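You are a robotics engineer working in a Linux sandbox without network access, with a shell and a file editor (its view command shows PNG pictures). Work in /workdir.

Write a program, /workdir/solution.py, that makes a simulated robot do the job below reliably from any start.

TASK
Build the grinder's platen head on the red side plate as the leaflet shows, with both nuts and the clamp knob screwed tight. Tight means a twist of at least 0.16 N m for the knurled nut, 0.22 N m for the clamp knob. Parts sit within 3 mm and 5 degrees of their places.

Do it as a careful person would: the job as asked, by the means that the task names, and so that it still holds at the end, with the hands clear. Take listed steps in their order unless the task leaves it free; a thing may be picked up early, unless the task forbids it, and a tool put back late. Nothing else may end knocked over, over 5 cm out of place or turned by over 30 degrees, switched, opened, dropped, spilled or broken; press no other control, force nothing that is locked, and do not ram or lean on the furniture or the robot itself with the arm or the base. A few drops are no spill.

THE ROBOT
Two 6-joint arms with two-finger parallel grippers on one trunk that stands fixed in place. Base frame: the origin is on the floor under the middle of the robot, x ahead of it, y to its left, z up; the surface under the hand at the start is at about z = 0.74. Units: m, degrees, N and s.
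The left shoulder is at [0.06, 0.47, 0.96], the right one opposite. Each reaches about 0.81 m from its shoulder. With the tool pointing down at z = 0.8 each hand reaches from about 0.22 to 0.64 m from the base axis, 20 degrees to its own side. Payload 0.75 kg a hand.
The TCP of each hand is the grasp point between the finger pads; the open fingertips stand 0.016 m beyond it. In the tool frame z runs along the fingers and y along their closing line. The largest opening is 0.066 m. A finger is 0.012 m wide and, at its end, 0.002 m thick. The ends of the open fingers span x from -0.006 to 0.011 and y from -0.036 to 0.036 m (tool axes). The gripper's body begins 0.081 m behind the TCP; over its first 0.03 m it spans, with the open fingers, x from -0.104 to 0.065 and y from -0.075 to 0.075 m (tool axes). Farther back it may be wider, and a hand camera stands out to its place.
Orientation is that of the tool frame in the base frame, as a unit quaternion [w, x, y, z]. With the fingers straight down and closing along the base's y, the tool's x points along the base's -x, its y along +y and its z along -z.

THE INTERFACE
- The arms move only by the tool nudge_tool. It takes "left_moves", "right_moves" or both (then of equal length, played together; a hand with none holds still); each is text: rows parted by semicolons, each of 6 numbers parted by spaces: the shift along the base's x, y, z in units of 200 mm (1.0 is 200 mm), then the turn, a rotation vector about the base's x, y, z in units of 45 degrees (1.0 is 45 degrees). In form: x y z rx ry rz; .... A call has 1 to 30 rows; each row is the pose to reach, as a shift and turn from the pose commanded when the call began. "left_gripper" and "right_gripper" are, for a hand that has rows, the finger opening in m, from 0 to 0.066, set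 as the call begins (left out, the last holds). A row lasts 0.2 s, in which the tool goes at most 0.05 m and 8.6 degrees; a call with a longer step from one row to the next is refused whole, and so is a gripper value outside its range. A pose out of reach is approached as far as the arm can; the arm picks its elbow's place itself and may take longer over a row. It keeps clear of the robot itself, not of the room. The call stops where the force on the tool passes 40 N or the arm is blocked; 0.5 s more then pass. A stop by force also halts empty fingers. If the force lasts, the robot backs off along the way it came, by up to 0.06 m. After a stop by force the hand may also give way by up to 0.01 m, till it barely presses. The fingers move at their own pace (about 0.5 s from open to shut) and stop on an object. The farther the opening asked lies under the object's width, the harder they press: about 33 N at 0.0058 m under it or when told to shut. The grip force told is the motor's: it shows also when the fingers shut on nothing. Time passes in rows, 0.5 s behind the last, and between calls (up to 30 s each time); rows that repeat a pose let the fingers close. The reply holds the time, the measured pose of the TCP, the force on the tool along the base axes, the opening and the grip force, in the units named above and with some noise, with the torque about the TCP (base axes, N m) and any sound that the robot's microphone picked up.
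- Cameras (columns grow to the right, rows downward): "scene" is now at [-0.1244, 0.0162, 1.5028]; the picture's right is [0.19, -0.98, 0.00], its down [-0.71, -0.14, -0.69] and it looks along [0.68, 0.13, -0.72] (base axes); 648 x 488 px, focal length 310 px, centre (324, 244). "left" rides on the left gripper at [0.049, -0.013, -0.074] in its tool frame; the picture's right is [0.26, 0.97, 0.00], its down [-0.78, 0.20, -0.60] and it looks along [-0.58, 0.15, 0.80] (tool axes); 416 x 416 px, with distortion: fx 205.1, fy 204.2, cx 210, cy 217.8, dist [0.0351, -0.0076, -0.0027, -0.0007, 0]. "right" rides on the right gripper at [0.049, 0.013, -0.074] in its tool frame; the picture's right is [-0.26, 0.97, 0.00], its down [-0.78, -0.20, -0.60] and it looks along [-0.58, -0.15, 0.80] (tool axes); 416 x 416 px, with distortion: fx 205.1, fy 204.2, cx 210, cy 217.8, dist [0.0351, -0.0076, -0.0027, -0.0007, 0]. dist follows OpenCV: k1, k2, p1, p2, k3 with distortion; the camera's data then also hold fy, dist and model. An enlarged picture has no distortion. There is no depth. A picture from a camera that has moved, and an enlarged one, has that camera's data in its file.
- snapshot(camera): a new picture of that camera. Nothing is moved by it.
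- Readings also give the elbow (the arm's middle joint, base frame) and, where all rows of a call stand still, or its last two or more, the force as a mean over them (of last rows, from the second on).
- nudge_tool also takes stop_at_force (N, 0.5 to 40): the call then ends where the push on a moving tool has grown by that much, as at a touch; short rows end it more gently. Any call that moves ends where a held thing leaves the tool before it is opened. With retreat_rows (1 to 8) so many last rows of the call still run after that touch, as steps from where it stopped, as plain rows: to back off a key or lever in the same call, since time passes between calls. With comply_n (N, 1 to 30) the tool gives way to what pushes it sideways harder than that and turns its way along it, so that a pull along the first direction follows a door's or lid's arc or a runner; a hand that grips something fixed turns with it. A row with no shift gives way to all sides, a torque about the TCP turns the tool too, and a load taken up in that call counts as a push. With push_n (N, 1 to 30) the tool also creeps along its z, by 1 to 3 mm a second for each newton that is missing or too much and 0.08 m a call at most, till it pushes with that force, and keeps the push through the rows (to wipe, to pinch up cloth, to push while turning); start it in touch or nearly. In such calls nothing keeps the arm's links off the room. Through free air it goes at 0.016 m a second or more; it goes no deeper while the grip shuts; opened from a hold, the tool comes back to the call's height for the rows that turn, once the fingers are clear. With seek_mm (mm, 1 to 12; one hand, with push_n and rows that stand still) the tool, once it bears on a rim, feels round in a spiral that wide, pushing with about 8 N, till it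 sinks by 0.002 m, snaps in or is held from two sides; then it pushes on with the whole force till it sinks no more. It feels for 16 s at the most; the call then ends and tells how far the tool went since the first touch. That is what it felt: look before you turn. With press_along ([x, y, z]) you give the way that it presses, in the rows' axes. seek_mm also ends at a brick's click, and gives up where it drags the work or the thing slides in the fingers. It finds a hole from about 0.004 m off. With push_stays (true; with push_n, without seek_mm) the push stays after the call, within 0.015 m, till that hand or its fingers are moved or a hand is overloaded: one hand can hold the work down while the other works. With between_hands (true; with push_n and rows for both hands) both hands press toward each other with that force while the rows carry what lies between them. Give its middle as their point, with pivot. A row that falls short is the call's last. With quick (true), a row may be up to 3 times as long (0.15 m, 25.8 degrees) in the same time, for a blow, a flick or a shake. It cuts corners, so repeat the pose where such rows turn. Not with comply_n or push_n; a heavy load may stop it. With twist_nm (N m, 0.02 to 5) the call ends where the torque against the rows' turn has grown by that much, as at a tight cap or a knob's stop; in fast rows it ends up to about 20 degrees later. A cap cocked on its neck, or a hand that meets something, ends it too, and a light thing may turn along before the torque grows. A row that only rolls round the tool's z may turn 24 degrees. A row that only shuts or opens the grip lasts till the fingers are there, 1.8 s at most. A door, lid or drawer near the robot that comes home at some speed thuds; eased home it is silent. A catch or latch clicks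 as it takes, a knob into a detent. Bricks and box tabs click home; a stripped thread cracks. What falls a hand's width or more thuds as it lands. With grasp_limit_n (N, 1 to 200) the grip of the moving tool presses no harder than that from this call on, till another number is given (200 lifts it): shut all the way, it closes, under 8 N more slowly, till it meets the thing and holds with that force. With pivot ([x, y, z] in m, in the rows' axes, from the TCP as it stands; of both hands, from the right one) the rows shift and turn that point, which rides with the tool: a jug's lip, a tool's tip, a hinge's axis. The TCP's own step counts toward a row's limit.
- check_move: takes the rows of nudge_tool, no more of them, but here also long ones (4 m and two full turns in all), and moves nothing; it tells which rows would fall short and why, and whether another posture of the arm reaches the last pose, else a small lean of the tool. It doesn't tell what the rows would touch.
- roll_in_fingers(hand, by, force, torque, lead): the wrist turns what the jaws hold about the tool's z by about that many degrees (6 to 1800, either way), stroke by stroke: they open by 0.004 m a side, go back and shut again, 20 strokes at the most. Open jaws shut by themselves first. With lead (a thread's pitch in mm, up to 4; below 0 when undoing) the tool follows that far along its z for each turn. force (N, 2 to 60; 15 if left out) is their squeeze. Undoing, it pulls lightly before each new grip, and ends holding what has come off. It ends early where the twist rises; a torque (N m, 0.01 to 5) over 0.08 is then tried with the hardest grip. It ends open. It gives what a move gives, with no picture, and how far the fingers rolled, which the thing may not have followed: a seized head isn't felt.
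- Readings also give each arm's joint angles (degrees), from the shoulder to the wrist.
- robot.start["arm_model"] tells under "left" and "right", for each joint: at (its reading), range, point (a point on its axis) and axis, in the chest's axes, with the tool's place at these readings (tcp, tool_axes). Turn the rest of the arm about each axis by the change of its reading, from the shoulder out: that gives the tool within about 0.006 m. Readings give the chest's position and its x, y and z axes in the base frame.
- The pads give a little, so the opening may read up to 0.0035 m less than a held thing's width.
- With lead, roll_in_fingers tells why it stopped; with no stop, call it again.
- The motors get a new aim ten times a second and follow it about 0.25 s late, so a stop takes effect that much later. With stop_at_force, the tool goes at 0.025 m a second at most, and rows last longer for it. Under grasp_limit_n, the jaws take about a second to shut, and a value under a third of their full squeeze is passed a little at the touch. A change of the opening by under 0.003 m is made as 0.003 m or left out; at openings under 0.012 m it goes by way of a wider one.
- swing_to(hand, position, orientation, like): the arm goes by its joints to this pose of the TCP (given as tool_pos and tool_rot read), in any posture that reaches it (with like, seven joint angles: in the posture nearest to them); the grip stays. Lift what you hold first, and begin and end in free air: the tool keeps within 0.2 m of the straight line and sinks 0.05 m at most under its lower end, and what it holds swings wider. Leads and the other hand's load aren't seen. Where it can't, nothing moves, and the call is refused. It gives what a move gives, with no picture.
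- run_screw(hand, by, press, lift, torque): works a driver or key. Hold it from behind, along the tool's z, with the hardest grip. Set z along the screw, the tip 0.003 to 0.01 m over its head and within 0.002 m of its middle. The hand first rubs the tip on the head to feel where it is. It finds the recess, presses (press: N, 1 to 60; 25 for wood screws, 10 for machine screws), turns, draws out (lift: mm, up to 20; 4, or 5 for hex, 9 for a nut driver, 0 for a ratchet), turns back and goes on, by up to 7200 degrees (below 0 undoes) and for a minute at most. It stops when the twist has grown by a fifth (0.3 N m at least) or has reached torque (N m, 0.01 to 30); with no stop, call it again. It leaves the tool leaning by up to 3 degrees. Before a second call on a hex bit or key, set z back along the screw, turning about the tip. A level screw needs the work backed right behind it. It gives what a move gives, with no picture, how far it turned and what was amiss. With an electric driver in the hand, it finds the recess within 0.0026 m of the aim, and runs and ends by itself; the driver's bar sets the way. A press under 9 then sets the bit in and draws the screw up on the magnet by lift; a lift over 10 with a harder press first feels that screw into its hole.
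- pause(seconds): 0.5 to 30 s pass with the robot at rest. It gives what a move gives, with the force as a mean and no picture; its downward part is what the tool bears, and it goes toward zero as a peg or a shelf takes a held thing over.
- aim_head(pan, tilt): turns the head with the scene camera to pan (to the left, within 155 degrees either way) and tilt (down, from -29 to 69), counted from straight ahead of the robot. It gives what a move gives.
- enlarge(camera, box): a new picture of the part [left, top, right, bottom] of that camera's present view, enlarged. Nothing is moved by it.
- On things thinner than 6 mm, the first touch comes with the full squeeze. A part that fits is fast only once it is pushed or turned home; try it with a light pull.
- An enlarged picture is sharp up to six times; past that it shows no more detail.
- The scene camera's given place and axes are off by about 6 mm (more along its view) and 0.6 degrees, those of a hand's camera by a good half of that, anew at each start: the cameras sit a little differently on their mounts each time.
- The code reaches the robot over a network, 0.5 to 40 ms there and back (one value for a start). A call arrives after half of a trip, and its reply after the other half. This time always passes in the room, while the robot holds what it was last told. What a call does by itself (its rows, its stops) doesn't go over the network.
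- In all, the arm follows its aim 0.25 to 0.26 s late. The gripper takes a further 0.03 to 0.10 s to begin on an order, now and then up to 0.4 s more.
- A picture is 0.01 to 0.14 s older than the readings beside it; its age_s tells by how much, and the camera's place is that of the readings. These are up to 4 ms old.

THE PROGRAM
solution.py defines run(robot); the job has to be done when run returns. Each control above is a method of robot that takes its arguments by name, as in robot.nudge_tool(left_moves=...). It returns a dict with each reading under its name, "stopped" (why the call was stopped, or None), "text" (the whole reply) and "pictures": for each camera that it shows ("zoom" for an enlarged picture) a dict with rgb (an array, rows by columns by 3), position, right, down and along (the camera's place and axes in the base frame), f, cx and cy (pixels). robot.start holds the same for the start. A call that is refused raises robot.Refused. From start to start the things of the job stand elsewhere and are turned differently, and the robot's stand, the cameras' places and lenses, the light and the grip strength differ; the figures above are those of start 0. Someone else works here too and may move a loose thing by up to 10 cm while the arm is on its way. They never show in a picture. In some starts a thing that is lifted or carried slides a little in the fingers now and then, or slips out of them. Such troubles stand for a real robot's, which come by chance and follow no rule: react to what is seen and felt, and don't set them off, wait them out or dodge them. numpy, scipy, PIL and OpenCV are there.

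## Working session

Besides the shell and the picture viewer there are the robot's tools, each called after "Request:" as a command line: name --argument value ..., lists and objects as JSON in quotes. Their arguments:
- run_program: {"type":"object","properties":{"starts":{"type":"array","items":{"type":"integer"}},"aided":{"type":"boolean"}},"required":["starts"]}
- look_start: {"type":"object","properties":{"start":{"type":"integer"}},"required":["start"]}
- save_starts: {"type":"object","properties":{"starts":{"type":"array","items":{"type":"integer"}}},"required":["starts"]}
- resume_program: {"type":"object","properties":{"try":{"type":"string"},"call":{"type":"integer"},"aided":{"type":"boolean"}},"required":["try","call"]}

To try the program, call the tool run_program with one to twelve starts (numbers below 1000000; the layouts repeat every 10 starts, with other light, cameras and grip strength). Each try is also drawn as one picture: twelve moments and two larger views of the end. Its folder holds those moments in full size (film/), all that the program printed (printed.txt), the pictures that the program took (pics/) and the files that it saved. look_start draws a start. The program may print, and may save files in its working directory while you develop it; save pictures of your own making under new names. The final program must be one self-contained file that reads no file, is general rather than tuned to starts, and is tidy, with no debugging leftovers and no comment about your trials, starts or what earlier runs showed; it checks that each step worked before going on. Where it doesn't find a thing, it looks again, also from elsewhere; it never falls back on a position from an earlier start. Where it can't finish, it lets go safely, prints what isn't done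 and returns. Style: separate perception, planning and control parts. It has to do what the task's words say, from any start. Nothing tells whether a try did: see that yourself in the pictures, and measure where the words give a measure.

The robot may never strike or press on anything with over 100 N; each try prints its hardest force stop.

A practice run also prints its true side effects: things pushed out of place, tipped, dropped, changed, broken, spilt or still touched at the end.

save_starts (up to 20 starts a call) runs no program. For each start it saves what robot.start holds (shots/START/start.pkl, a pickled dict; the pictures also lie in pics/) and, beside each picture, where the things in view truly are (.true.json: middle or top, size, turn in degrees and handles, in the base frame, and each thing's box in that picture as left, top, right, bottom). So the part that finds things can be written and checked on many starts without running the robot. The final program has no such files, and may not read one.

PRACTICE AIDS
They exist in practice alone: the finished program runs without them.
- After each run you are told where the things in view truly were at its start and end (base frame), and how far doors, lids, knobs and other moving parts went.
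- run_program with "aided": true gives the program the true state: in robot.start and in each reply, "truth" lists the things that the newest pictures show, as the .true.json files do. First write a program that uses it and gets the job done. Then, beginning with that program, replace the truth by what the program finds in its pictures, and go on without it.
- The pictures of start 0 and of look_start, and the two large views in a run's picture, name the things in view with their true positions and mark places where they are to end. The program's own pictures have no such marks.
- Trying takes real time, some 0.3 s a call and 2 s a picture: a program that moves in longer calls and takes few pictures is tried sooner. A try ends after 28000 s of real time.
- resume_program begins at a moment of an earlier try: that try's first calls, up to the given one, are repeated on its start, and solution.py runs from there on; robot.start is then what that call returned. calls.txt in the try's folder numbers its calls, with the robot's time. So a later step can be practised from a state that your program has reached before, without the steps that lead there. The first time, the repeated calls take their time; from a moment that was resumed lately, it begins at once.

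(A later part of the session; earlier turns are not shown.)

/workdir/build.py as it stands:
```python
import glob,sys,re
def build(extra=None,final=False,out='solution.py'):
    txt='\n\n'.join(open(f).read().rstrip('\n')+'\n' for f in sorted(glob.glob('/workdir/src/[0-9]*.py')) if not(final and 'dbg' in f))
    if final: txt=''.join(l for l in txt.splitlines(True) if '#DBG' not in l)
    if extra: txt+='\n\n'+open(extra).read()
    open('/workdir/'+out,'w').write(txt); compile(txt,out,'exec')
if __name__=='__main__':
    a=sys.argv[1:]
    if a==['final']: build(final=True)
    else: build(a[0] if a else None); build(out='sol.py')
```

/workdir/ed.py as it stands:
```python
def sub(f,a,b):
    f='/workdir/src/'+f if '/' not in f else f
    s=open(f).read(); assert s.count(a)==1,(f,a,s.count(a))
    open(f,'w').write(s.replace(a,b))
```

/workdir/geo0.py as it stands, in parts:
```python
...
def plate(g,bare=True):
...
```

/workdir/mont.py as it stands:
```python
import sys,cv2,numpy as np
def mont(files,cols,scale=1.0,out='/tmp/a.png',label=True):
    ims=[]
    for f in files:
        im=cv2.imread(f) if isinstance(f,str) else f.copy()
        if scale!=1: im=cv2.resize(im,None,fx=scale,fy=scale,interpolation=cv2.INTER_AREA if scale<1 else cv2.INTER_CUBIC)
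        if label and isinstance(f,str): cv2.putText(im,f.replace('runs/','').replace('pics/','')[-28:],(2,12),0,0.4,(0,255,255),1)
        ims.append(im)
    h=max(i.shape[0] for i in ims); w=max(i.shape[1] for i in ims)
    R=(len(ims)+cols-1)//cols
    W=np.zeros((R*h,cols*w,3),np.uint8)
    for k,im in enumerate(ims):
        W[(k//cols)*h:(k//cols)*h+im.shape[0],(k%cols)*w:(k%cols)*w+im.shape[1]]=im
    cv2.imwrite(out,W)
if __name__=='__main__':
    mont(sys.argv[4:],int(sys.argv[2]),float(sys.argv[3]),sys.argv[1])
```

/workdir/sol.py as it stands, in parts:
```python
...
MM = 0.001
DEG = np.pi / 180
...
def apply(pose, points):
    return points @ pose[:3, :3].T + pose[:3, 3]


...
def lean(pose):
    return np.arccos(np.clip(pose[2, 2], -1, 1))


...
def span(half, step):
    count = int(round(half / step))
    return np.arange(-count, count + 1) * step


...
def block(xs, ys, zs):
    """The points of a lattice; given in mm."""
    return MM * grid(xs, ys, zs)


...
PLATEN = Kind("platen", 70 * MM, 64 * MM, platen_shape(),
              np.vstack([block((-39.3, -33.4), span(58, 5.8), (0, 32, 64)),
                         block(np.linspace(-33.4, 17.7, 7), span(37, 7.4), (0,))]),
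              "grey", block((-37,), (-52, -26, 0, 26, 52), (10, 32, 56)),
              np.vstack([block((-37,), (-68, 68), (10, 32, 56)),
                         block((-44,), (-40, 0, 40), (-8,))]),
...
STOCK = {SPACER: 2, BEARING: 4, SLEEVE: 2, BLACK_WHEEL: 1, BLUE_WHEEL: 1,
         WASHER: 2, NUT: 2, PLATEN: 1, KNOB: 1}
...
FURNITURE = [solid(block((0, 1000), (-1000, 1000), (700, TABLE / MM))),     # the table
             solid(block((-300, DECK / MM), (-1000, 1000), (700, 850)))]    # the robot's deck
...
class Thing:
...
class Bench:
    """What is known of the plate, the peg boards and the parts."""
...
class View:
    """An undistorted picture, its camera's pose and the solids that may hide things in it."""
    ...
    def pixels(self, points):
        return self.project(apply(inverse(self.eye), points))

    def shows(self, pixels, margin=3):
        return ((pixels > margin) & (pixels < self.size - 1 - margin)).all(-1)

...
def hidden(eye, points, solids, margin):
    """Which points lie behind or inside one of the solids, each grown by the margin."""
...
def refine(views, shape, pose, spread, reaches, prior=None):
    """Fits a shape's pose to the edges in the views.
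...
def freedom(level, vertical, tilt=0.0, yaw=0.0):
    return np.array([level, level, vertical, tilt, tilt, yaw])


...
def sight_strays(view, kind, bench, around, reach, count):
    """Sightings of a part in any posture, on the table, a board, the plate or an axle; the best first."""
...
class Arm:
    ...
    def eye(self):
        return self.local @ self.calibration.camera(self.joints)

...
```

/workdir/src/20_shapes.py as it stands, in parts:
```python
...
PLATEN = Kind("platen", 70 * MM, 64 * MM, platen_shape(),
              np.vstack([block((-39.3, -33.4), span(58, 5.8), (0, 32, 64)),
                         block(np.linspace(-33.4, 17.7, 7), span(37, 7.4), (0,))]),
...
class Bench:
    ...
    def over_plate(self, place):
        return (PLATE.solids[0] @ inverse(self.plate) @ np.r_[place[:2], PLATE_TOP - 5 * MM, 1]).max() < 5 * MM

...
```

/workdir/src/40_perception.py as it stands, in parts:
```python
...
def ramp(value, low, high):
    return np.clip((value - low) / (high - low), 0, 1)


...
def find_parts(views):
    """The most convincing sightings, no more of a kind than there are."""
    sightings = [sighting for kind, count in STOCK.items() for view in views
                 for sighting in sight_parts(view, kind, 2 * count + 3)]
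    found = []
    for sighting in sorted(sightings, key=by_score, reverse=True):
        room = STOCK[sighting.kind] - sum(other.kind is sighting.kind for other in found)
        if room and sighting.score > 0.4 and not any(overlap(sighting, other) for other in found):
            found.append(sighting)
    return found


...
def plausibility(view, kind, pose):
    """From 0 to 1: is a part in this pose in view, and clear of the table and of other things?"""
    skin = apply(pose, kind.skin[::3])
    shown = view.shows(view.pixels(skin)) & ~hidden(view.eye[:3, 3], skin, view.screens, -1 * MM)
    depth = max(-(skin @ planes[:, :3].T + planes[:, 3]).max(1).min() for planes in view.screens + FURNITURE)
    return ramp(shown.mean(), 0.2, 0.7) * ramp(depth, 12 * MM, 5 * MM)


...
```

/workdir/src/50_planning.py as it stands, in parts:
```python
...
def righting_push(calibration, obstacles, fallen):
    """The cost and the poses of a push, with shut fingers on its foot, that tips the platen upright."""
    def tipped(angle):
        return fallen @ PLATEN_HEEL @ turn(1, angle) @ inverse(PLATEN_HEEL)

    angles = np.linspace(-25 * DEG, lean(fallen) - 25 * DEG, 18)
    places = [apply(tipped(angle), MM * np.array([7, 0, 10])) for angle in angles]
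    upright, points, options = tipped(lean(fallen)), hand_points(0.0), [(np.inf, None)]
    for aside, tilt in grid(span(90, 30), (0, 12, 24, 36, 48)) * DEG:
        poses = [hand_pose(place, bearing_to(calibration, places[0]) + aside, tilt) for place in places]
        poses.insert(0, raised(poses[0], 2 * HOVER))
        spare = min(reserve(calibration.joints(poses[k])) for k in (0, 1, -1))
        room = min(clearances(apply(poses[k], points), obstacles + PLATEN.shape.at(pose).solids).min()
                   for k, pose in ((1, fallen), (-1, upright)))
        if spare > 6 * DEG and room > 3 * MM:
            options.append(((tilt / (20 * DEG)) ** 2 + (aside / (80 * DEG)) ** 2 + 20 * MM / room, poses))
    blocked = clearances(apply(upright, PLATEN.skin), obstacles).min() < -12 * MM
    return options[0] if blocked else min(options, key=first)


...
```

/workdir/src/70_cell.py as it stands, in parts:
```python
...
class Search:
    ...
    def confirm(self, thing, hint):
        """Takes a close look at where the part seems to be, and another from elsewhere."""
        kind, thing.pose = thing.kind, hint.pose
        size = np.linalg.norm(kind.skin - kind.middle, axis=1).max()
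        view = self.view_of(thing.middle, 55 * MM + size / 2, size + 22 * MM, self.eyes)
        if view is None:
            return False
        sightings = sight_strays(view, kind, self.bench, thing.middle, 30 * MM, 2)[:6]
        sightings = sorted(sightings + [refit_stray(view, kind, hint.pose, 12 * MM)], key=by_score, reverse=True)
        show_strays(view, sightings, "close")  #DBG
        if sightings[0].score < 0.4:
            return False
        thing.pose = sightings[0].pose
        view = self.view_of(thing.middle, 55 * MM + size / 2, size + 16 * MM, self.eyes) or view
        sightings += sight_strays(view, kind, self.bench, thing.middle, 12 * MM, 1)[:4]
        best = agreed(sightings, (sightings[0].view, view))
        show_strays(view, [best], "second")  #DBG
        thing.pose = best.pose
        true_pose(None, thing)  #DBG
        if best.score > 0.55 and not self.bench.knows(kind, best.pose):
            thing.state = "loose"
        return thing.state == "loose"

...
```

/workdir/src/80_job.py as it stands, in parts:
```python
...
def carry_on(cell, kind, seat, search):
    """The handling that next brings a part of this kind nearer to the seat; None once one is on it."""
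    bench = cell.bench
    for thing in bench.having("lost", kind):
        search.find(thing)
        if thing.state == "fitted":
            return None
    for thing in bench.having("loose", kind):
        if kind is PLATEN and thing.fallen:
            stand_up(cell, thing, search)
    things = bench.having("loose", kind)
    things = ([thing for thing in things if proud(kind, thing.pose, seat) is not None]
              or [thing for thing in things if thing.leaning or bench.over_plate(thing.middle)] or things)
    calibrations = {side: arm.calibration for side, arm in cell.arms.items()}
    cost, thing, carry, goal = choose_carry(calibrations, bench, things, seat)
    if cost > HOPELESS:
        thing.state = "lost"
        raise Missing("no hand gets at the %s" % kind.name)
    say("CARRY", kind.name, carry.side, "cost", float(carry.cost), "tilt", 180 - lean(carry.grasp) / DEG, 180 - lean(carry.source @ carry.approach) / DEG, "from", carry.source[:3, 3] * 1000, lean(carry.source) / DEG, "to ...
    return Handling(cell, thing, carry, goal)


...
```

```bash
cd /workdir; for s in 600 602 603 604 605 610; do echo == $s; grep -n "PUSH\|TROUBLE\|STOPPED\|CARRY platen\|LANDED\|DROP\|second\|RESULT\|LEFT" runs/036_start$s/log.txt | cut -d: -f2- | cut -c1-170 | tail -32; done
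```

```text
== 600
902 TROUBLE the platen is not where it was
926   second [(0.3, [475, -21, 780], 6)]
931   second [(0.75, [467, -51, 770], 28)]
931 CARRY platen right cost 405.35 tilt 10.00 29.30 from [513.9 -48.3 759.1] 28.14 to [ 300.0 -360.0  740.0] 0.00 0.00 stroke 0.00
933 TROUBLE the platen is not where it was
957   second [(0.83, [330, -186, 746], 89)]
957 PUSH right (array([ 327.5, -191.0,  780.3]), array([ 353.0, -252.2,  771.2]), np.float64(0.0))
977   second [(0.62, [322, -203, 749], 83)]
977 CARRY platen right cost 0.00 tilt 90.00 7.81 from [ 343.4 -231.3  782.0] 83.85 to [330.0  10.0 779.3] 90.00 0.00 stroke 0.00
994 PUSH left (array([301.4,  10.0, 777.7]), array([367.7,  10.0, 768.6]), np.float64(0.0))
1015   second [(0.97, [348, 11, 773], 0)]
1015 CARRY platen right cost 108.47 tilt 20.00 20.00 from [383.9   9.6 741.2] 0.00 to [510.3 -14.3 796.0] 0.00 -0.19 stroke 0.00
1045 RESULT ok platen
1045 CARRY platen right cost 5.95 tilt 10.00 12.19 from [510.3 -14.3 796.0] 0.00 to [330.0  10.0 740.0] 0.00 0.00 stroke 0.00
1066 CARRY platen right cost 8.24 tilt 30.00 30.00 from [330.0  10.0 740.0] 0.00 to [ 668.4 -190.4  740.0] 0.00 -6.65 stroke 0.00
1090 CARRY platen right cost 112.70 tilt 20.00 21.14 from [ 668.4 -190.4  740.0] 0.00 to [510.3 -14.3 796.0] 0.00 -0.19 stroke 0.00
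1102 DROP platen cut 12 of 23 at [ 585.5 -135.9  902.9]
1106 LANDED platen [([0.555, -0.326, 0.769], 90, 116.0)]
1106 TROUBLE injected
1125   second [(0.86, [560, -337, 741], 88)]
1125 PUSH right (array([ 556.5, -338.2,  776.0]), array([ 497.2, -366.2,  766.3]), np.float64(0.0))
1145   second [(0.77, [548, -348, 741], 86)]
1145 CARRY platen right cost 0.00 tilt 90.00 3.19 from [ 517.1 -360.9  775.2] 86.83 to [330.0  10.0 779.3] 90.00 0.00 stroke 0.00
1165 PUSH left (array([301.4,  10.0, 777.7]), array([367.7,  10.0, 768.6]), np.float64(0.0))
1186   second [(0.89, [348, 10, 770], 1)]
1186 CARRY platen right cost 108.35 tilt 20.00 18.33 from [384.6   7.4 738.3] 1.99 to [510.3 -14.3 796.0] 0.00 -0.19 stroke 0.00
1224 RESULT ok platen
1238 DROP clamp knob cut 12 of 28 at [532.9 161.8 901.9]
1242 LANDED clamp knob [([0.527, 0.175, 0.778], 0, -96.0)]
1242 TROUBLE injected
1260   second [(0.9, [533, 161, 807], 0)]
1299 RESULT ok clamp knob
== 602
579 CARRY platen right cost 115.05 tilt 20.00 20.00 from [ 620.0 -193.0  739.7] 0.00 to [496.4   5.3 796.0] 0.00 0.15 stroke 0.00
589 DROP platen cut 6 of 26 at [ 614.7 -194.7  850.4]
593 LANDED platen [([0.603, -0.2, 0.772], 0, -92.0)]
593 TROUBLE injected
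612   second [(0.93, [570, -194, 771], 0)]
612 CARRY platen right cost 120.58 tilt 20.00 20.00 from [ 605.9 -195.6  739.0] 0.00 to [496.4   5.3 796.0] 0.00 0.15 stroke 0.00
643 RESULT ok platen
643 CARRY platen right cost 12.18 tilt 10.00 17.15 from [496.4   5.3 796.0] 0.00 to [ 620.0 -193.0  740.0] 0.00 2.95 stroke 0.00
660 CARRY platen right cost 114.87 tilt 20.00 20.00 from [ 620.0 -193.0  740.0] 0.00 to [496.4   5.3 796.0] 0.00 0.15 stroke 0.00
676 DROP platen cut 15 of 26 at [ 556.3 -109.7  908.2]
680 LANDED platen [([0.611, -0.323, 0.772], 0, 154.0)]
680 TROUBLE injected
698   second [(0.85, [616, -295, 771], 0)]
698 CARRY platen right cost 113.74 tilt 20.00 20.00 from [ 600.4 -327.5  738.5] 0.00 to [496.4   5.3 796.0] 0.00 0.15 stroke 0.00
731 RESULT ok platen
731 CARRY platen right cost 11.84 tilt 10.00 12.19 from [496.4   5.3 796.0] 0.00 to [ 620.0 -193.0  740.0] 0.00 2.95 stroke 0.00
751 CARRY platen right cost 114.72 tilt 20.00 20.00 from [ 620.0 -193.0  740.0] 0.00 to [496.4   5.3 796.0] 0.00 0.15 stroke 0.00
762 DROP platen cut 10 of 26 at [ 601.0 -202.9  903.9]
766 LANDED platen [([0.508, -0.196, 0.775], 78, -135.0)]
766 TROUBLE injected
784   second [(0.75, [498, -189, 747], 81)]
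784 PUSH right (array([ 504.3, -195.1,  781.2]), array([ 547.4, -237.5,  768.3]), np.float64(0.0))
803   second [(0.89, [524, -217, 771], 0)]
803 CARRY platen right cost 111.62 tilt 20.00 20.00 from [ 549.5 -242.2  739.3] 0.00 to [496.4   5.3 796.0] 0.00 0.15 stroke 0.00
836 RESULT ok platen
852 DROP clamp knob cut 12 of 19 at [537.5  70.6 843.6]
856 LANDED clamp knob [([0.549, 0.066, 0.835], 0, -97.0)]
856 TROUBLE injected
875   second [(0.97, [542, 72, 864], 0)]
903 RESULT ok clamp knob
== 603
820   second [(0.72, [526, -128, 763], 61)]
820 PUSH left None
820 TROUBLE no hand gets at the platen
835   second [(0.75, [524, -130, 766], 62)]
835 PUSH right (array([ 526.6, -111.5,  795.5]), array([531.6, -66.1, 777.4]), np.float64(11.999999999999972))
854   second [(0.58, [451, 52, 782], 22)]
854 CARRY platen left cost 1.63 tilt 10.00 21.21 from [495.3  63.1 765.6] 22.77 to [320.0   0.0 740.0] 0.00 0.00 stroke 0.00
856 TROUBLE the platen is not where it was
880   second [(0.5, [636, 142, 775], 0)]
889   second [(0.43, [526, -91, 767], 103)]
899   second [(0.54, [590, 51, 802], 101)]
907   second [(0.74, [547, -131, 756], 89)]
907 PUSH left None
907 CARRY platen right cost 7.29 tilt 90.00 14.41 from [553.6 -97.9 791.1] 89.79 to [ 340.0 -360.0  779.3] 90.00 0.00 stroke 0.00
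926 PUSH right (array([ 311.4, -360.0,  777.7]), array([ 377.7, -360.0,  768.6]), np.float64(0.0))
947   second [(0.84, [360, -359, 742], 90)]
947 CARRY platen right cost 0.00 tilt 90.00 0.45 from [ 392.0 -360.9  778.1] 90.41 to [320.0   0.0 779.3] 90.00 0.00 stroke 0.00
963 PUSH left (array([291.4,   0.0, 777.7]), array([357.7,   0.0, 768.6]), np.float64(0.0))
985   second [(0.59, [453, 54, 775], 29)]
985 CARRY platen left cost 2.59 tilt 0.00 29.33 from [499.9  52.4 765.2] 29.33 to [320.0   0.0 740.0] 0.00 0.00 stroke 0.00
1007 TROUBLE the platen is not held properly
1026   second [(0.49, [494, -39, 791], 0)]
1031   second [(0.43, [435, -54, 783], 0)]
1037   second [(0.37, [469, -52, 746], 101)]
1046   second [(0.48, [623, 144, 850], 12)]
1056   second [(0.31, [635, 68, 742], 107)]
1065   second [(0.47, [496, -42, 785], 0)]
1072   second [(0.4, [715, 120, 802], 5)]
1079   second [(0.54, [458, 102, 772], 28)]
1082 TROUBLE the platen is not found
1082 RESULT FAILED platen the platen is not found
1085 LEFT platen [([0.292, 0.003, 0.769], 90, -90.0)]
== 604
741 CARRY platen left cost 0.00 tilt 0.00 0.00 from [310.0  40.0 740.0] 0.00 to [310.0  40.0 740.0] 0.00 0.00 stroke 0.00
759 CARRY platen left cost 0.00 tilt 0.00 0.00 from [310.0  40.0 740.0] 0.00 to [310.0  40.0 740.0] 0.00 0.00 stroke 0.00
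776 CARRY platen left cost 0.00 tilt 0.00 0.00 from [310.0  40.0 740.0] 0.00 to [310.0  40.0 740.0] 0.00 0.00 stroke 0.00
795 CARRY platen left cost 0.00 tilt 0.00 0.00 from [310.0  40.0 740.0] 0.00 to [310.0  40.0 740.0] 0.00 0.00 stroke 0.00
812 CARRY platen left cost 0.00 tilt 0.00 0.00 from [310.0  40.0 740.0] 0.00 to [310.0  40.0 740.0] 0.00 0.00 stroke 0.00
830 CARRY platen left cost 0.00 tilt 0.00 0.00 from [310.0  40.0 740.0] 0.00 to [310.0  40.0 740.0] 0.00 0.00 stroke 0.00
849 CARRY platen left cost 0.00 tilt 0.00 0.00 from [310.0  40.0 740.0] 0.00 to [310.0  40.0 740.0] 0.00 0.00 stroke 0.00
870 CARRY platen left cost 0.00 tilt 0.00 0.00 from [310.0  40.0 740.0] 0.00 to [310.0  40.0 740.0] 0.00 0.00 stroke 0.00
890 CARRY platen left cost 0.00 tilt 0.00 0.00 from [310.0  40.0 740.0] 0.00 to [310.0  40.0 740.0] 0.00 0.00 stroke 0.00
910 CARRY platen left cost 0.00 tilt 0.00 0.00 from [310.0  40.0 740.0] 0.00 to [310.0  40.0 740.0] 0.00 0.00 stroke 0.00
929 CARRY platen left cost 0.00 tilt 0.00 0.00 from [310.0  40.0 740.0] 0.00 to [310.0  40.0 740.0] 0.00 0.00 stroke 0.00
948 CARRY platen left cost 0.00 tilt 0.00 0.00 from [310.0  40.0 740.0] 0.00 to [310.0  40.0 740.0] 0.00 0.00 stroke 0.00
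967 CARRY platen left cost 0.00 tilt 0.00 0.00 from [310.0  40.0 740.0] 0.00 to [310.0  40.0 740.0] 0.00 0.00 stroke 0.00
987 CARRY platen left cost 0.00 tilt 0.00 0.00 from [310.0  40.0 740.0] 0.00 to [310.0  40.0 740.0] 0.00 0.00 stroke 0.00
1006 CARRY platen left cost 0.00 tilt 0.00 0.00 from [310.0  40.0 740.0] 0.00 to [310.0  40.0 740.0] 0.00 0.00 stroke 0.00
1025 CARRY platen left cost 0.00 tilt 0.00 0.00 from [310.0  40.0 740.0] 0.00 to [310.0  40.0 740.0] 0.00 0.00 stroke 0.00
1044 CARRY platen left cost 0.00 tilt 0.00 0.00 from [310.0  40.0 740.0] 0.00 to [310.0  40.0 740.0] 0.00 0.00 stroke 0.00
1061 CARRY platen left cost 0.00 tilt 0.00 0.00 from [310.0  40.0 740.0] 0.00 to [310.0  40.0 740.0] 0.00 0.00 stroke 0.00
1081 CARRY platen left cost 0.00 tilt 0.00 0.00 from [310.0  40.0 740.0] 0.00 to [310.0  40.0 740.0] 0.00 0.00 stroke 0.00
1100 CARRY platen left cost 0.00 tilt 0.00 0.00 from [310.0  40.0 740.0] 0.00 to [310.0  40.0 740.0] 0.00 0.00 stroke 0.00
1118 CARRY platen left cost 0.00 tilt 0.00 0.00 from [310.0  40.0 740.0] 0.00 to [310.0  40.0 740.0] 0.00 0.00 stroke 0.00
1141 CARRY platen left cost 0.00 tilt 0.00 0.00 from [310.0  40.0 740.0] 0.00 to [310.0  40.0 740.0] 0.00 0.00 stroke 0.00
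1160 CARRY platen left cost 0.00 tilt 0.00 0.00 from [310.0  40.0 740.0] 0.00 to [310.0  40.0 740.0] 0.00 0.00 stroke 0.00
1177 CARRY platen left cost 0.00 tilt 0.00 0.00 from [310.0  40.0 740.0] 0.00 to [310.0  40.0 740.0] 0.00 0.00 stroke 0.00
1196 CARRY platen left cost 0.00 tilt 0.00 0.00 from [310.0  40.0 740.0] 0.00 to [310.0  40.0 740.0] 0.00 0.00 stroke 0.00
1214 CARRY platen left cost 0.00 tilt 0.00 0.00 from [310.0  40.0 740.0] 0.00 to [310.0  40.0 740.0] 0.00 0.00 stroke 0.00
1233 CARRY platen left cost 0.00 tilt 0.00 0.00 from [310.0  40.0 740.0] 0.00 to [310.0  40.0 740.0] 0.00 0.00 stroke 0.00
1253 CARRY platen left cost 0.00 tilt 0.00 0.00 from [310.0  40.0 740.0] 0.00 to [310.0  40.0 740.0] 0.00 0.00 stroke 0.00
1270 CARRY platen left cost 0.00 tilt 0.00 0.00 from [310.0  40.0 740.0] 0.00 to [310.0  40.0 740.0] 0.00 0.00 stroke 0.00
1290 CARRY platen left cost 0.00 tilt 0.00 0.00 from [310.0  40.0 740.0] 0.00 to [310.0  40.0 740.0] 0.00 0.00 stroke 0.00
1308 RESULT FAILED platen the platen does not get there
1310 LEFT platen [([0.31, 0.039, 0.772], 0, -90.0)]
== 605
924 CARRY platen left cost 0.00 tilt 0.00 0.00 from [330.0   0.0 740.0] 0.00 to [330.0   0.0 740.0] 0.00 0.00 stroke 0.00
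942 CARRY platen left cost 0.00 tilt 0.00 0.00 from [330.0   0.0 740.0] 0.00 to [330.0   0.0 740.0] 0.00 0.00 stroke 0.00
957 CARRY platen left cost 0.00 tilt 0.00 0.00 from [330.0   0.0 740.0] 0.00 to [330.0   0.0 740.0] 0.00 0.00 stroke 0.00
974 CARRY platen left cost 0.00 tilt 0.00 0.00 from [330.0   0.0 740.0] 0.00 to [330.0   0.0 740.0] 0.00 0.00 stroke 0.00
993 CARRY platen left cost 0.00 tilt 0.00 0.00 from [330.0   0.0 740.0] 0.00 to [330.0   0.0 740.0] 0.00 0.00 stroke 0.00
1011 CARRY platen left cost 0.00 tilt 0.00 0.00 from [330.0   0.0 740.0] 0.00 to [330.0   0.0 740.0] 0.00 0.00 stroke 0.00
1028 CARRY platen left cost 0.00 tilt 0.00 0.00 from [330.0   0.0 740.0] 0.00 to [330.0   0.0 740.0] 0.00 0.00 stroke 0.00
1045 CARRY platen left cost 0.00 tilt 0.00 0.00 from [330.0   0.0 740.0] 0.00 to [330.0   0.0 740.0] 0.00 0.00 stroke 0.00
1063 CARRY platen left cost 0.00 tilt 0.00 0.00 from [330.0   0.0 740.0] 0.00 to [330.0   0.0 740.0] 0.00 0.00 stroke 0.00
1084 CARRY platen left cost 0.00 tilt 0.00 0.00 from [330.0   0.0 740.0] 0.00 to [330.0   0.0 740.0] 0.00 0.00 stroke 0.00
1102 CARRY platen left cost 0.00 tilt 0.00 0.00 from [330.0   0.0 740.0] 0.00 to [330.0   0.0 740.0] 0.00 0.00 stroke 0.00
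1120 CARRY platen left cost 0.00 tilt 0.00 0.00 from [330.0   0.0 740.0] 0.00 to [330.0   0.0 740.0] 0.00 0.00 stroke 0.00
1136 CARRY platen left cost 0.00 tilt 0.00 0.00 from [330.0   0.0 740.0] 0.00 to [330.0   0.0 740.0] 0.00 0.00 stroke 0.00
1155 CARRY platen left cost 0.00 tilt 0.00 0.00 from [330.0   0.0 740.0] 0.00 to [330.0   0.0 740.0] 0.00 0.00 stroke 0.00
1175 CARRY platen left cost 0.00 tilt 0.00 0.00 from [330.0   0.0 740.0] 0.00 to [330.0   0.0 740.0] 0.00 0.00 stroke 0.00
1195 CARRY platen left cost 0.00 tilt 0.00 0.00 from [330.0   0.0 740.0] 0.00 to [330.0   0.0 740.0] 0.00 0.00 stroke 0.00
1213 CARRY platen left cost 0.00 tilt 0.00 0.00 from [330.0   0.0 740.0] 0.00 to [330.0   0.0 740.0] 0.00 0.00 stroke 0.00
1230 CARRY platen left cost 0.00 tilt 0.00 0.00 from [330.0   0.0 740.0] 0.00 to [330.0   0.0 740.0] 0.00 0.00 stroke 0.00
1248 CARRY platen left cost 0.00 tilt 0.00 0.00 from [330.0   0.0 740.0] 0.00 to [330.0   0.0 740.0] 0.00 0.00 stroke 0.00
1269 CARRY platen left cost 0.00 tilt 0.00 0.00 from [330.0   0.0 740.0] 0.00 to [330.0   0.0 740.0] 0.00 0.00 stroke 0.00
1287 CARRY platen left cost 0.00 tilt 0.00 0.00 from [330.0   0.0 740.0] 0.00 to [330.0   0.0 740.0] 0.00 0.00 stroke 0.00
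1305 CARRY platen left cost 0.00 tilt 0.00 0.00 from [330.0   0.0 740.0] 0.00 to [330.0   0.0 740.0] 0.00 0.00 stroke 0.00
1324 CARRY platen left cost 0.00 tilt 0.00 0.00 from [330.0   0.0 740.0] 0.00 to [330.0   0.0 740.0] 0.00 0.00 stroke 0.00
1343 CARRY platen left cost 0.00 tilt 0.00 0.00 from [330.0   0.0 740.0] 0.00 to [330.0   0.0 740.0] 0.00 0.00 stroke 0.00
1360 CARRY platen left cost 0.00 tilt 0.00 0.00 from [330.0   0.0 740.0] 0.00 to [330.0   0.0 740.0] 0.00 0.00 stroke 0.00
1376 CARRY platen left cost 0.00 tilt 0.00 0.00 from [330.0   0.0 740.0] 0.00 to [330.0   0.0 740.0] 0.00 0.00 stroke 0.00
1393 CARRY platen left cost 0.00 tilt 0.00 0.00 from [330.0   0.0 740.0] 0.00 to [330.0   0.0 740.0] 0.00 0.00 stroke 0.00
1410 CARRY platen left cost 0.00 tilt 0.00 0.00 from [330.0   0.0 740.0] 0.00 to [330.0   0.0 740.0] 0.00 0.00 stroke 0.00
1426 CARRY platen left cost 0.00 tilt 0.00 0.00 from [330.0   0.0 740.0] 0.00 to [330.0   0.0 740.0] 0.00 0.00 stroke 0.00
1444 CARRY platen left cost 0.00 tilt 0.00 0.00 from [330.0   0.0 740.0] 0.00 to [330.0   0.0 740.0] 0.00 0.00 stroke 0.00
1461 RESULT FAILED platen the platen does not get there
1463 LEFT platen [([0.312, -0.001, 0.772], 0, -89.0)]
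== 610
896   second [(0.36, [358, -103, 784], 7)]
905   second [(0.36, [603, -16, 807], 95)]
913   second [(0.35, [558, -129, 786], 0)]
923   second [(0.81, [364, 154, 770], 25)]
923 CARRY platen left cost 0.00 tilt 0.00 25.22 from [344.0 195.7 757.0] 25.22 to [330.0  20.0 740.0] 0.00 0.00 stroke 0.00
945 CARRY platen right cost 107.81 tilt 20.00 20.00 from [330.0  20.0 740.0] 0.00 to [507.4  -7.5 796.0] 0.00 -0.42 stroke 0.00
985 RESULT ok platen
985 CARRY platen right cost 6.41 tilt 10.00 12.19 from [507.4  -7.5 796.0] 0.00 to [330.0  20.0 740.0] 0.00 0.00 stroke 0.00
1006 CARRY platen right cost 8.34 tilt 30.00 30.00 from [330.0  20.0 740.0] 0.00 to [ 665.1 -183.9  740.0] 0.00 -6.83 stroke 0.00
1024 CARRY platen right cost 112.35 tilt 20.00 21.14 from [ 665.1 -183.9  740.0] 0.00 to [507.4  -7.5 796.0] 0.00 -0.42 stroke 0.00
1035 DROP platen cut 14 of 23 at [550.0 -79.6 908.3]
1039 LANDED platen [([0.58, -0.125, 0.793], 39, -69.0)]
1039 TROUBLE injected
1058   second [(0.35, [472, 115, 795], 0)]
1063   second [(0.44, [559, -141, 806], 27)]
1069   second [(0.41, [452, -8, 850], 0)]
1077   second [(0.4, [446, -128, 753], 87)]
1082   second [(0.61, [467, -18, 772], 26)]
1082 CARRY platen left cost 401.93 tilt 0.00 26.70 from [513.9 -18.1 759.8] 26.70 to [330.0  20.0 740.0] 0.00 0.00 stroke 0.00
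1084 TROUBLE the platen is not where it was
1106   second [(0.46, [379, -136, 753], 101)]
1111   second [(0.64, [705, 268, 814], 0)]
1111 CARRY platen left cost 148.31 tilt 20.00 33.93 from [740.9 269.5 781.6] 0.00 to [507.4  -7.5 796.0] 0.00 -0.42 stroke 0.00
1113 TROUBLE the platen is not where it was
1129   second [(0.61, [757, 274, 742], 119)]
1129 PUSH left None
1129 TROUBLE no hand gets at the platen
1144   second [(0.6, [748, 281, 755], 112)]
1144 PUSH left None
1144 TROUBLE no hand gets at the platen
1144 RESULT FAILED platen no hand gets at the platen
1146 LEFT platen [([0.58, -0.125, 0.793], 39, -69.0)]
```

```bash
cd /workdir; cat pl8.py | head -50; cat dv.py; ls runs/036_start6*/s*.pkl | wc -l
```

```text
from pl7 import *
for seed in map(int,sys.argv[1:]):
    b,C=layout(seed); steps=assembly_steps(b.plate)
    for kind,where,seat in steps[:-2]:
        t=b.having('loose',kind)[0]; t.pose=seat.pose; t.state='fitted'
    th=b.having('loose',PLATEN)[0]; seat=steps[-2][2]
    print(seed,'platen',th.place*1e3,heading(th.pose)/DEG,'plate',b.plate[:2,3]*1e3)
    sp=staging_seats(b,th); print('  spots',[tuple((s.pose[:2,3]*1e3).round()) for s in sp])
    for side in C:
        P=Planner(side,C[side],b,th); pinch=np.array([PLATEN_FACE,0,HOLDS[PLATEN]])
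        tk=[];pt=[];ps=[]
        for az,tilt in grid((90,-90),(-10,0,10,20,30,40,48))*DEG:
            g=hand_pose(pinch,az,tilt)
            tk.append(min(P.take_cost(th.pose@frame(pinch)@turn(1,-tip)@frame(-pinch)@g)+(tip/(5*DEG))**2 for tip in np.array([0,7,14,21,28])*DEG))
            pt.append(P.put_cost(seat.pose@g,seat)); ps.append(P.put_cost(sp[0].pose@g,sp[0]))
        print('  ',side,'take',np.round(tk)); print('       seat',np.round(pt)); print('       spot',np.round(ps))
from sol import *
from mont import mont
import json,glob,pickle
from PIL import Image
np.set_printoptions(suppress=True,precision=2,linewidth=220)
def pic(f):
    j=json.load(open(f+'.json')); j['rgb']=np.array(Image.open(f+'.png').convert('RGB')); return j
def overlay(v,items,scale=1,txt=None):
    im=cv2.resize(v.rgb[...,::-1],None,fx=scale,fy=scale,interpolation=cv2.INTER_CUBIC)
    for shape,pose in items:
        e=visible_edges(v,shape,pose)
        if len(e.points)==0: continue
        px=v.pixels(apply(pose,e.points)); o,w=edge_offsets(v,px,e,2)
        for u,g in zip(px,(abs(o)<1.2)&(w>.2)): cv2.circle(im,tuple(int(a) for a in np.round(((u+.5)*scale-.5)*8)),6,(0,255,0) if g else (255,0,255),-1,cv2.LINE_AA,3)
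    if txt is not None: cv2.putText(im,str(txt),(2,14),0,0.5,(0,255,255),1)
    return im
KN={'short spacer':SPACER,'sealed bearing':BEARING,'distance sleeve':SLEEVE,'rubber tyred wheel':BLACK_WHEEL,'blue idler wheel':BLUE_WHEEL,'thrust washer':WASHER,'knurled nut':NUT,'clamp knob':KNOB,'flat platen':PLATEN}
1053
```

```bash
cd /workdir; python3 build.py >/dev/null; cat > sv2.py <<'E'
from dv import *
import sys
KINDS={k.name:k for k in STOCK}
def load(f):
    d=pickle.load(open(f,'rb'))
    rgb=cv2.imdecode(d['jpg'],1)
    v=View(dict(rgb=rgb,right=d['eye'][:3,0],down=d['eye'][:3,1],along=d['eye'][:3,2],position=d['eye'][:3,3],f=d['focal'],cx=d['centre'][0]+.5,cy=d['centre'][1]+.5),d['gains'])
    v.screens=d['screens']
    b=Bench(things=[Thing(KINDS[n],**x) for n,x in d['things']],**d['bench'])
    return d,v,b
def istrue(d,b,pose):
    P=b.plate[:3,3]; c=apply(pose,np.array([-0.0108,0,0.032]))+[0.49-P[0],0.1*(P[1]>0.05)-P[1],0]
    return bool(d['truth']) and np.linalg.norm(d['truth'][0]['centre']-c)<0.014 and abs(d['truth'][0]['tilt']-lean(pose)/DEG)<15
if __name__=='__main__':
    out=[]
    fs=[f for f in sorted(glob.glob('runs/036_start6*/s[0-9]*.pkl'))]
    fs=[f for f in fs if (lambda d:d['kind']=='platen' and d['reach']<0.05)(pickle.load(open(f,'rb')))]
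    print(len(fs))
    for f in fs[int(sys.argv[1])::2]:
        d,v,b=load(f)
        S=sight_strays(v,PLATEN,b,d['around'],d['reach'],d['count'])
        out.append((f,[(s.pose,s.score,s.quality) for s in S[:8]]))
    pickle.dump(out,open('/tmp/sv2_%s.pkl'%sys.argv[1],'wb'))
E
time (python3 sv2.py 0 & python3 sv2.py 1; wait)
```

```text
214
Still running in the background as job /tmp/bash_jobs.1000/a40b9aeecbc4 (pid 10504).
```

```bash
ps aux | grep sv2 | head; ls -la /tmp/sv2*; free -m
```

```text
agent    10633  0.0  0.0   4320  2612 ?        S    10:31   0:00 grep sv2
-rw-r--r-- 1 agent agent 129307 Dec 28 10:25 /tmp/sv2_1.pkl
               total        used        free      shared  buff/cache   available
Mem:            3984         471        3384          13         399        3512
Swap:              0           0           0
```

```bash
cd /workdir; sleep 120; ls -la /tmp/sv2*; cat > sv3.py <<'E'
from sv2 import *
import os
R=sum((pickle.load(open('/tmp/sv2_%d.pkl'%k,'rb')) for k in (0,1) if os.path.exists('/tmp/sv2_%d.pkl'%k)),[])
dense=np.vstack([block((-39.3,-33.4),span(58,14.5),np.linspace(0,64,9)),block(np.linspace(-33.4,17.7,7),span(37,9.25),(0,8))])
def plaus(view,pose):
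    skin=apply(pose,dense)
    shown=view.shows(view.pixels(skin))&~hidden(view.eye[:3,3],skin,view.screens,-1*MM)
    depth=max(-(skin@p[:,:3].T+p[:,3]).max(1).min() for p in view.screens+FURNITURE)
    inside=np.mean([(skin@p[:,:3].T+p[:,3]).max(1)<-1*MM for p in view.screens],0).astype(bool).mean()
    return shown.mean(),depth/MM,inside,skin[:,2].min()/MM-740
rows=[]
for f,S in sorted(R):
    if not S: continue
    d,v,b=load(f)
    pose,sc,q=S[0]
    fit=refine([v],PLATEN.shape,pose,freedom(1*MM,1*MM,.01,.01),(2,))
    rows.append((istrue(d,b,pose),sc,q,fit.count,*plaus(v,pose),lean(pose)/DEG,f[14:]))
for t in (True,False):
    print(t)
    for r in sorted(rows,key=lambda r:-r[1]):
        if r[0]==t and (t and r[1]<0.8 or not t and r[1]>0.55): print('  sc %.2f q %.2f n %d shown %.2f depth %.1f inside %.2f low %.0f lean %.0f %s'%r[1:])
print(sum(r[0] for r in rows),len(rows))
E
python3 sv3.py
```

```text
-rw-r--r-- 1 agent agent 129307 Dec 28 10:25 /tmp/sv2_1.pkl
True
  sc 0.79 q 0.79 n 199 shown 1.00 depth 3.0 inside 0.00 low -3 lean 0 600/s1186_5431.pkl
  sc 0.79 q 0.79 n 173 shown 1.00 depth -4.8 inside 0.00 low 5 lean 0 605/s0848_5330.pkl
  sc 0.78 q 0.78 n 187 shown 1.00 depth -2.9 inside 0.00 low 3 lean 0 604/s0673_5690.pkl
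  sc 0.78 q 0.88 n 170 shown 1.00 depth 3.7 inside 0.00 low -4 lean 88 603/s0947_1769.pkl
  sc 0.76 q 0.76 n 144 shown 1.00 depth 4.9 inside 0.00 low -5 lean 0 608/s0949_5514.pkl
  sc 0.75 q 0.85 n 166 shown 1.00 depth -0.0 inside 0.00 low 0 lean 94 605/s0811_5240.pkl
  sc 0.74 q 0.74 n 151 shown 1.00 depth 4.5 inside 0.00 low -4 lean 0 607/s0942_5495.pkl
  sc 0.73 q 0.83 n 179 shown 1.00 depth -4.1 inside 0.00 low 4 lean 62 603/s0820_4302.pkl
  sc 0.70 q 0.80 n 186 shown 1.00 depth 2.4 inside 0.00 low -2 lean 71 603/s0785_4056.pkl
  sc 0.70 q 0.70 n 157 shown 1.00 depth -2.7 inside 0.00 low 3 lean 0 608/s0733_5413.pkl
  sc 0.68 q 0.78 n 224 shown 1.00 depth 5.0 inside 0.00 low -5 lean 98 603/s0907_4226.pkl
  sc 0.68 q 0.77 n 174 shown 1.00 depth 0.8 inside 0.00 low -1 lean 88 600/s0957_3459.pkl
  sc 0.67 q 0.77 n 135 shown 1.00 depth 4.4 inside 0.00 low -4 lean 92 605/s0712_2482.pkl
  sc 0.59 q 0.67 n 183 shown 1.00 depth -3.5 inside 0.00 low 4 lean 84 602/s0784_3636.pkl
  sc 0.59 q 0.84 n 212 shown 0.99 depth -4.1 inside 0.00 low 4 lean 57 603/s0764_4189.pkl
  sc 0.58 q 0.58 n 148 shown 1.00 depth -7.5 inside 0.00 low 7 lean 0 602/s0803_3362.pkl
  sc 0.58 q 0.58 n 106 shown 1.00 depth -6.6 inside 0.00 low 7 lean 0 606/s0556_4465.pkl
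  sc 0.50 q 0.57 n 118 shown 1.00 depth 5.4 inside 0.00 low -5 lean 96 604/s0609_3832.pkl
False
  sc 0.79 q 0.79 n 72 shown 0.74 depth -17.0 inside 0.00 low 17 lean 0 606/s0708_4711.pkl
  sc 0.75 q 0.77 n 74 shown 0.68 depth 1.0 inside 0.00 low 35 lean 0 606/s0831_9479.pkl
  sc 0.74 q 0.74 n 96 shown 0.83 depth 19.0 inside 0.06 low 27 lean 0 610/s0859_5268.pkl
  sc 0.73 q 0.83 n 104 shown 0.88 depth -7.9 inside 0.00 low 17 lean 17 606/s0766_9557.pkl
  sc 0.72 q 0.81 n 101 shown 0.87 depth -9.9 inside 0.00 low 13 lean 23 606/s0803_9554.pkl
  sc 0.70 q 0.79 n 85 shown 0.75 depth 0.7 inside 0.00 low 70 lean 8 603/s1079_6571.pkl
  sc 0.69 q 0.69 n 94 shown 0.93 depth -3.5 inside 0.00 low 21 lean 0 610/s0811_6538.pkl
  sc 0.68 q 0.68 n 102 shown 0.98 depth 1.1 inside 0.00 low -1 lean 0 605/s0738_2484.pkl
  sc 0.68 q 0.77 n 127 shown 0.91 depth -1.0 inside 0.00 low 65 lean 3 609/s0898_6381.pkl
  sc 0.67 q 0.67 n 98 shown 0.98 depth -20.2 inside 0.00 low 20 lean 0 603/s0835_4350.pkl
  sc 0.67 q 0.76 n 43 shown 0.31 depth 5.0 inside 0.07 low 13 lean 90 609/s0745_6394.pkl
  sc 0.66 q 0.66 n 114 shown 0.96 depth -1.0 inside 0.00 low 76 lean 0 609/s0713_6383.pkl
  sc 0.66 q 0.75 n 140 shown 1.00 depth 12.9 inside 0.00 low -13 lean 117 606/s0751_9554.pkl
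  sc 0.62 q 0.66 n 107 shown 0.82 depth 8.1 inside 0.04 low 67 lean 0 600/s0931_5118.pkl
  sc 0.62 q 0.88 n 53 shown 0.35 depth 12.1 inside 0.19 low -12 lean 110 603/s1054_6164.pkl
  sc 0.61 q 0.69 n 67 shown 0.94 depth 4.3 inside 0.00 low -4 lean 21 606/s0784_9553.pkl
  sc 0.61 q 0.69 n 61 shown 0.73 depth 2.9 inside 0.06 low 8 lean 95 600/s0857_4932.pkl
  sc 0.60 q 0.88 n 86 shown 0.69 depth -1.6 inside 0.00 low 2 lean 27 610/s1082_5262.pkl
  sc 0.60 q 0.60 n 83 shown 0.97 depth 2.7 inside 0.00 low -3 lean 0 605/s0692_2436.pkl
  sc 0.59 q 0.84 n 89 shown 0.69 depth 0.4 inside 0.00 low 4 lean 28 610/s0832_4902.pkl
  sc 0.59 q 0.67 n 37 shown 0.38 depth 4.9 inside 0.06 low 25 lean 92 609/s0765_6397.pkl
  sc 0.57 q 0.57 n 85 shown 1.00 depth -19.7 inside 0.00 low 20 lean 0 610/s1111_8277.pkl
  sc 0.56 q 0.64 n 102 shown 0.90 depth -4.4 inside 0.00 low 42 lean 24 603/s0985_5937.pkl
  sc 0.56 q 0.56 n 115 shown 1.00 depth -15.6 inside 0.00 low 16 lean 0 608/s0672_4487.pkl
  sc 0.56 q 0.65 n 105 shown 1.00 depth 3.7 inside 0.00 low -4 lean 22 610/s0865_4045.pkl
36 95
```

```bash
cd /workdir; grep -L "built" runs/03[234]_*/printed.txt; for f in $(grep -L "built" runs/03[234]_*/printed.txt); do head -5 $f | cut -c1-200; grep "TROUBLE\|STOPPED" $(dirname $f)/log.txt | cut -c1-150 | head -12; done; ls /tmp/sv2*
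```

```text
runs/032_start504/printed.txt
runs/033_start520/printed.txt
279 TROUBLE the black wheel is not where it was
927 TROUBLE the platen is not seen in the fingers
Stopped: a pose is out of the left arm's reach.
Not done: the nut on the left axle.
Not done: the nut on the right axle.
Not done: the platen on its pins.
Not done: the clamp knob on the stud.
609 TROUBLE a pose is out of the left arm's reach
610 TROUBLE a pose is out of the left arm's reach
611 TROUBLE a pose is out of the left arm's reach
612 TROUBLE a pose is out of the left arm's reach
613 TROUBLE a pose is out of the left arm's reach
614 TROUBLE a pose is out of the left arm's reach
615 TROUBLE a pose is out of the left arm's reach
616 TROUBLE a pose is out of the left arm's reach
617 TROUBLE a pose is out of the left arm's reach
618 TROUBLE a pose is out of the left arm's reach
619 TROUBLE a pose is out of the left arm's reach
620 TROUBLE a pose is out of the left arm's reach
/tmp/sv2_1.pkl
```

```bash
cd /workdir; kill -- -$(cat /tmp/bash_jobs.1000/a40b9aeecbc4/pid) 2>/dev/null; cat > /tmp/e1.py <<'E'
import sys; sys.path.insert(0,'/workdir')
from ed import sub
sub('src/50_planning.py',"np.linspace(-25 * DEG, lean(fallen) - 25 * DEG, 18)","np.linspace(-25 * DEG, lean(fallen) - 8 * DEG, 22)")
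sub('src/20_shapes.py',"span(58, 5.8), (0, 32, 64))","span(58, 5.8), (0, 16, 32, 48, 64))")
sub('src/40_perception.py',"    return ramp(shown.mean(), 0.2, 0.7) * ramp(depth, 12 * MM, 5 * MM)","    return ramp(shown.mean(), 0.2, 1.0 if kind is PLATEN else 0.7) * ramp(depth, 12 * MM, 5 * MM)")
sub('src/70_cell.py',"if best.score > 0.55 and not","if best.score > (0.6 if kind is PLATEN else 0.55) and not")
sub('src/80_job.py',"        if kind is PLATEN and thing.fallen:\n","        if kind is PLATEN and thing.fallen and not bench.over_plate(thing.middle):\n")
sub('src/40_perception.py',"if room and sighting.score > 0.4 and","if room and sighting.score > 0.45 and")
E
python3 /tmp/e1.py; python3 build.py; grep -h "found" runs/03[2346]_*/log.txt | python3 -c "
import sys,ast,collections
m=collections.defaultdict(list)
for l in sys.stdin:
    if ' found [' in l:
        for n,s,p in ast.literal_eval(l[l.index('['):]): m[n].append(s)
for n in m: print(n,len(m[n]),sorted(m[n])[:5])
"
```

```text
spacer 96 [0.99, 0.99, 1.0, 1.0, 1.0]
black wheel 48 [0.99, 0.99, 1.0, 1.0, 1.0]
blue wheel 48 [0.93, 0.94, 0.95, 0.95, 0.96]
washer 96 [0.94, 0.95, 0.95, 0.96, 0.96]
clamp knob 48 [0.86, 0.94, 0.94, 0.94, 0.94]
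platen 44 [0.59, 0.69, 0.7, 0.71, 0.72]
bearing 192 [0.85, 0.85, 0.86, 0.86, 0.86]
nut 96 [0.64, 0.65, 0.69, 0.69, 0.69]
sleeve 96 [0.65, 0.67, 0.67, 0.68, 0.68]
```

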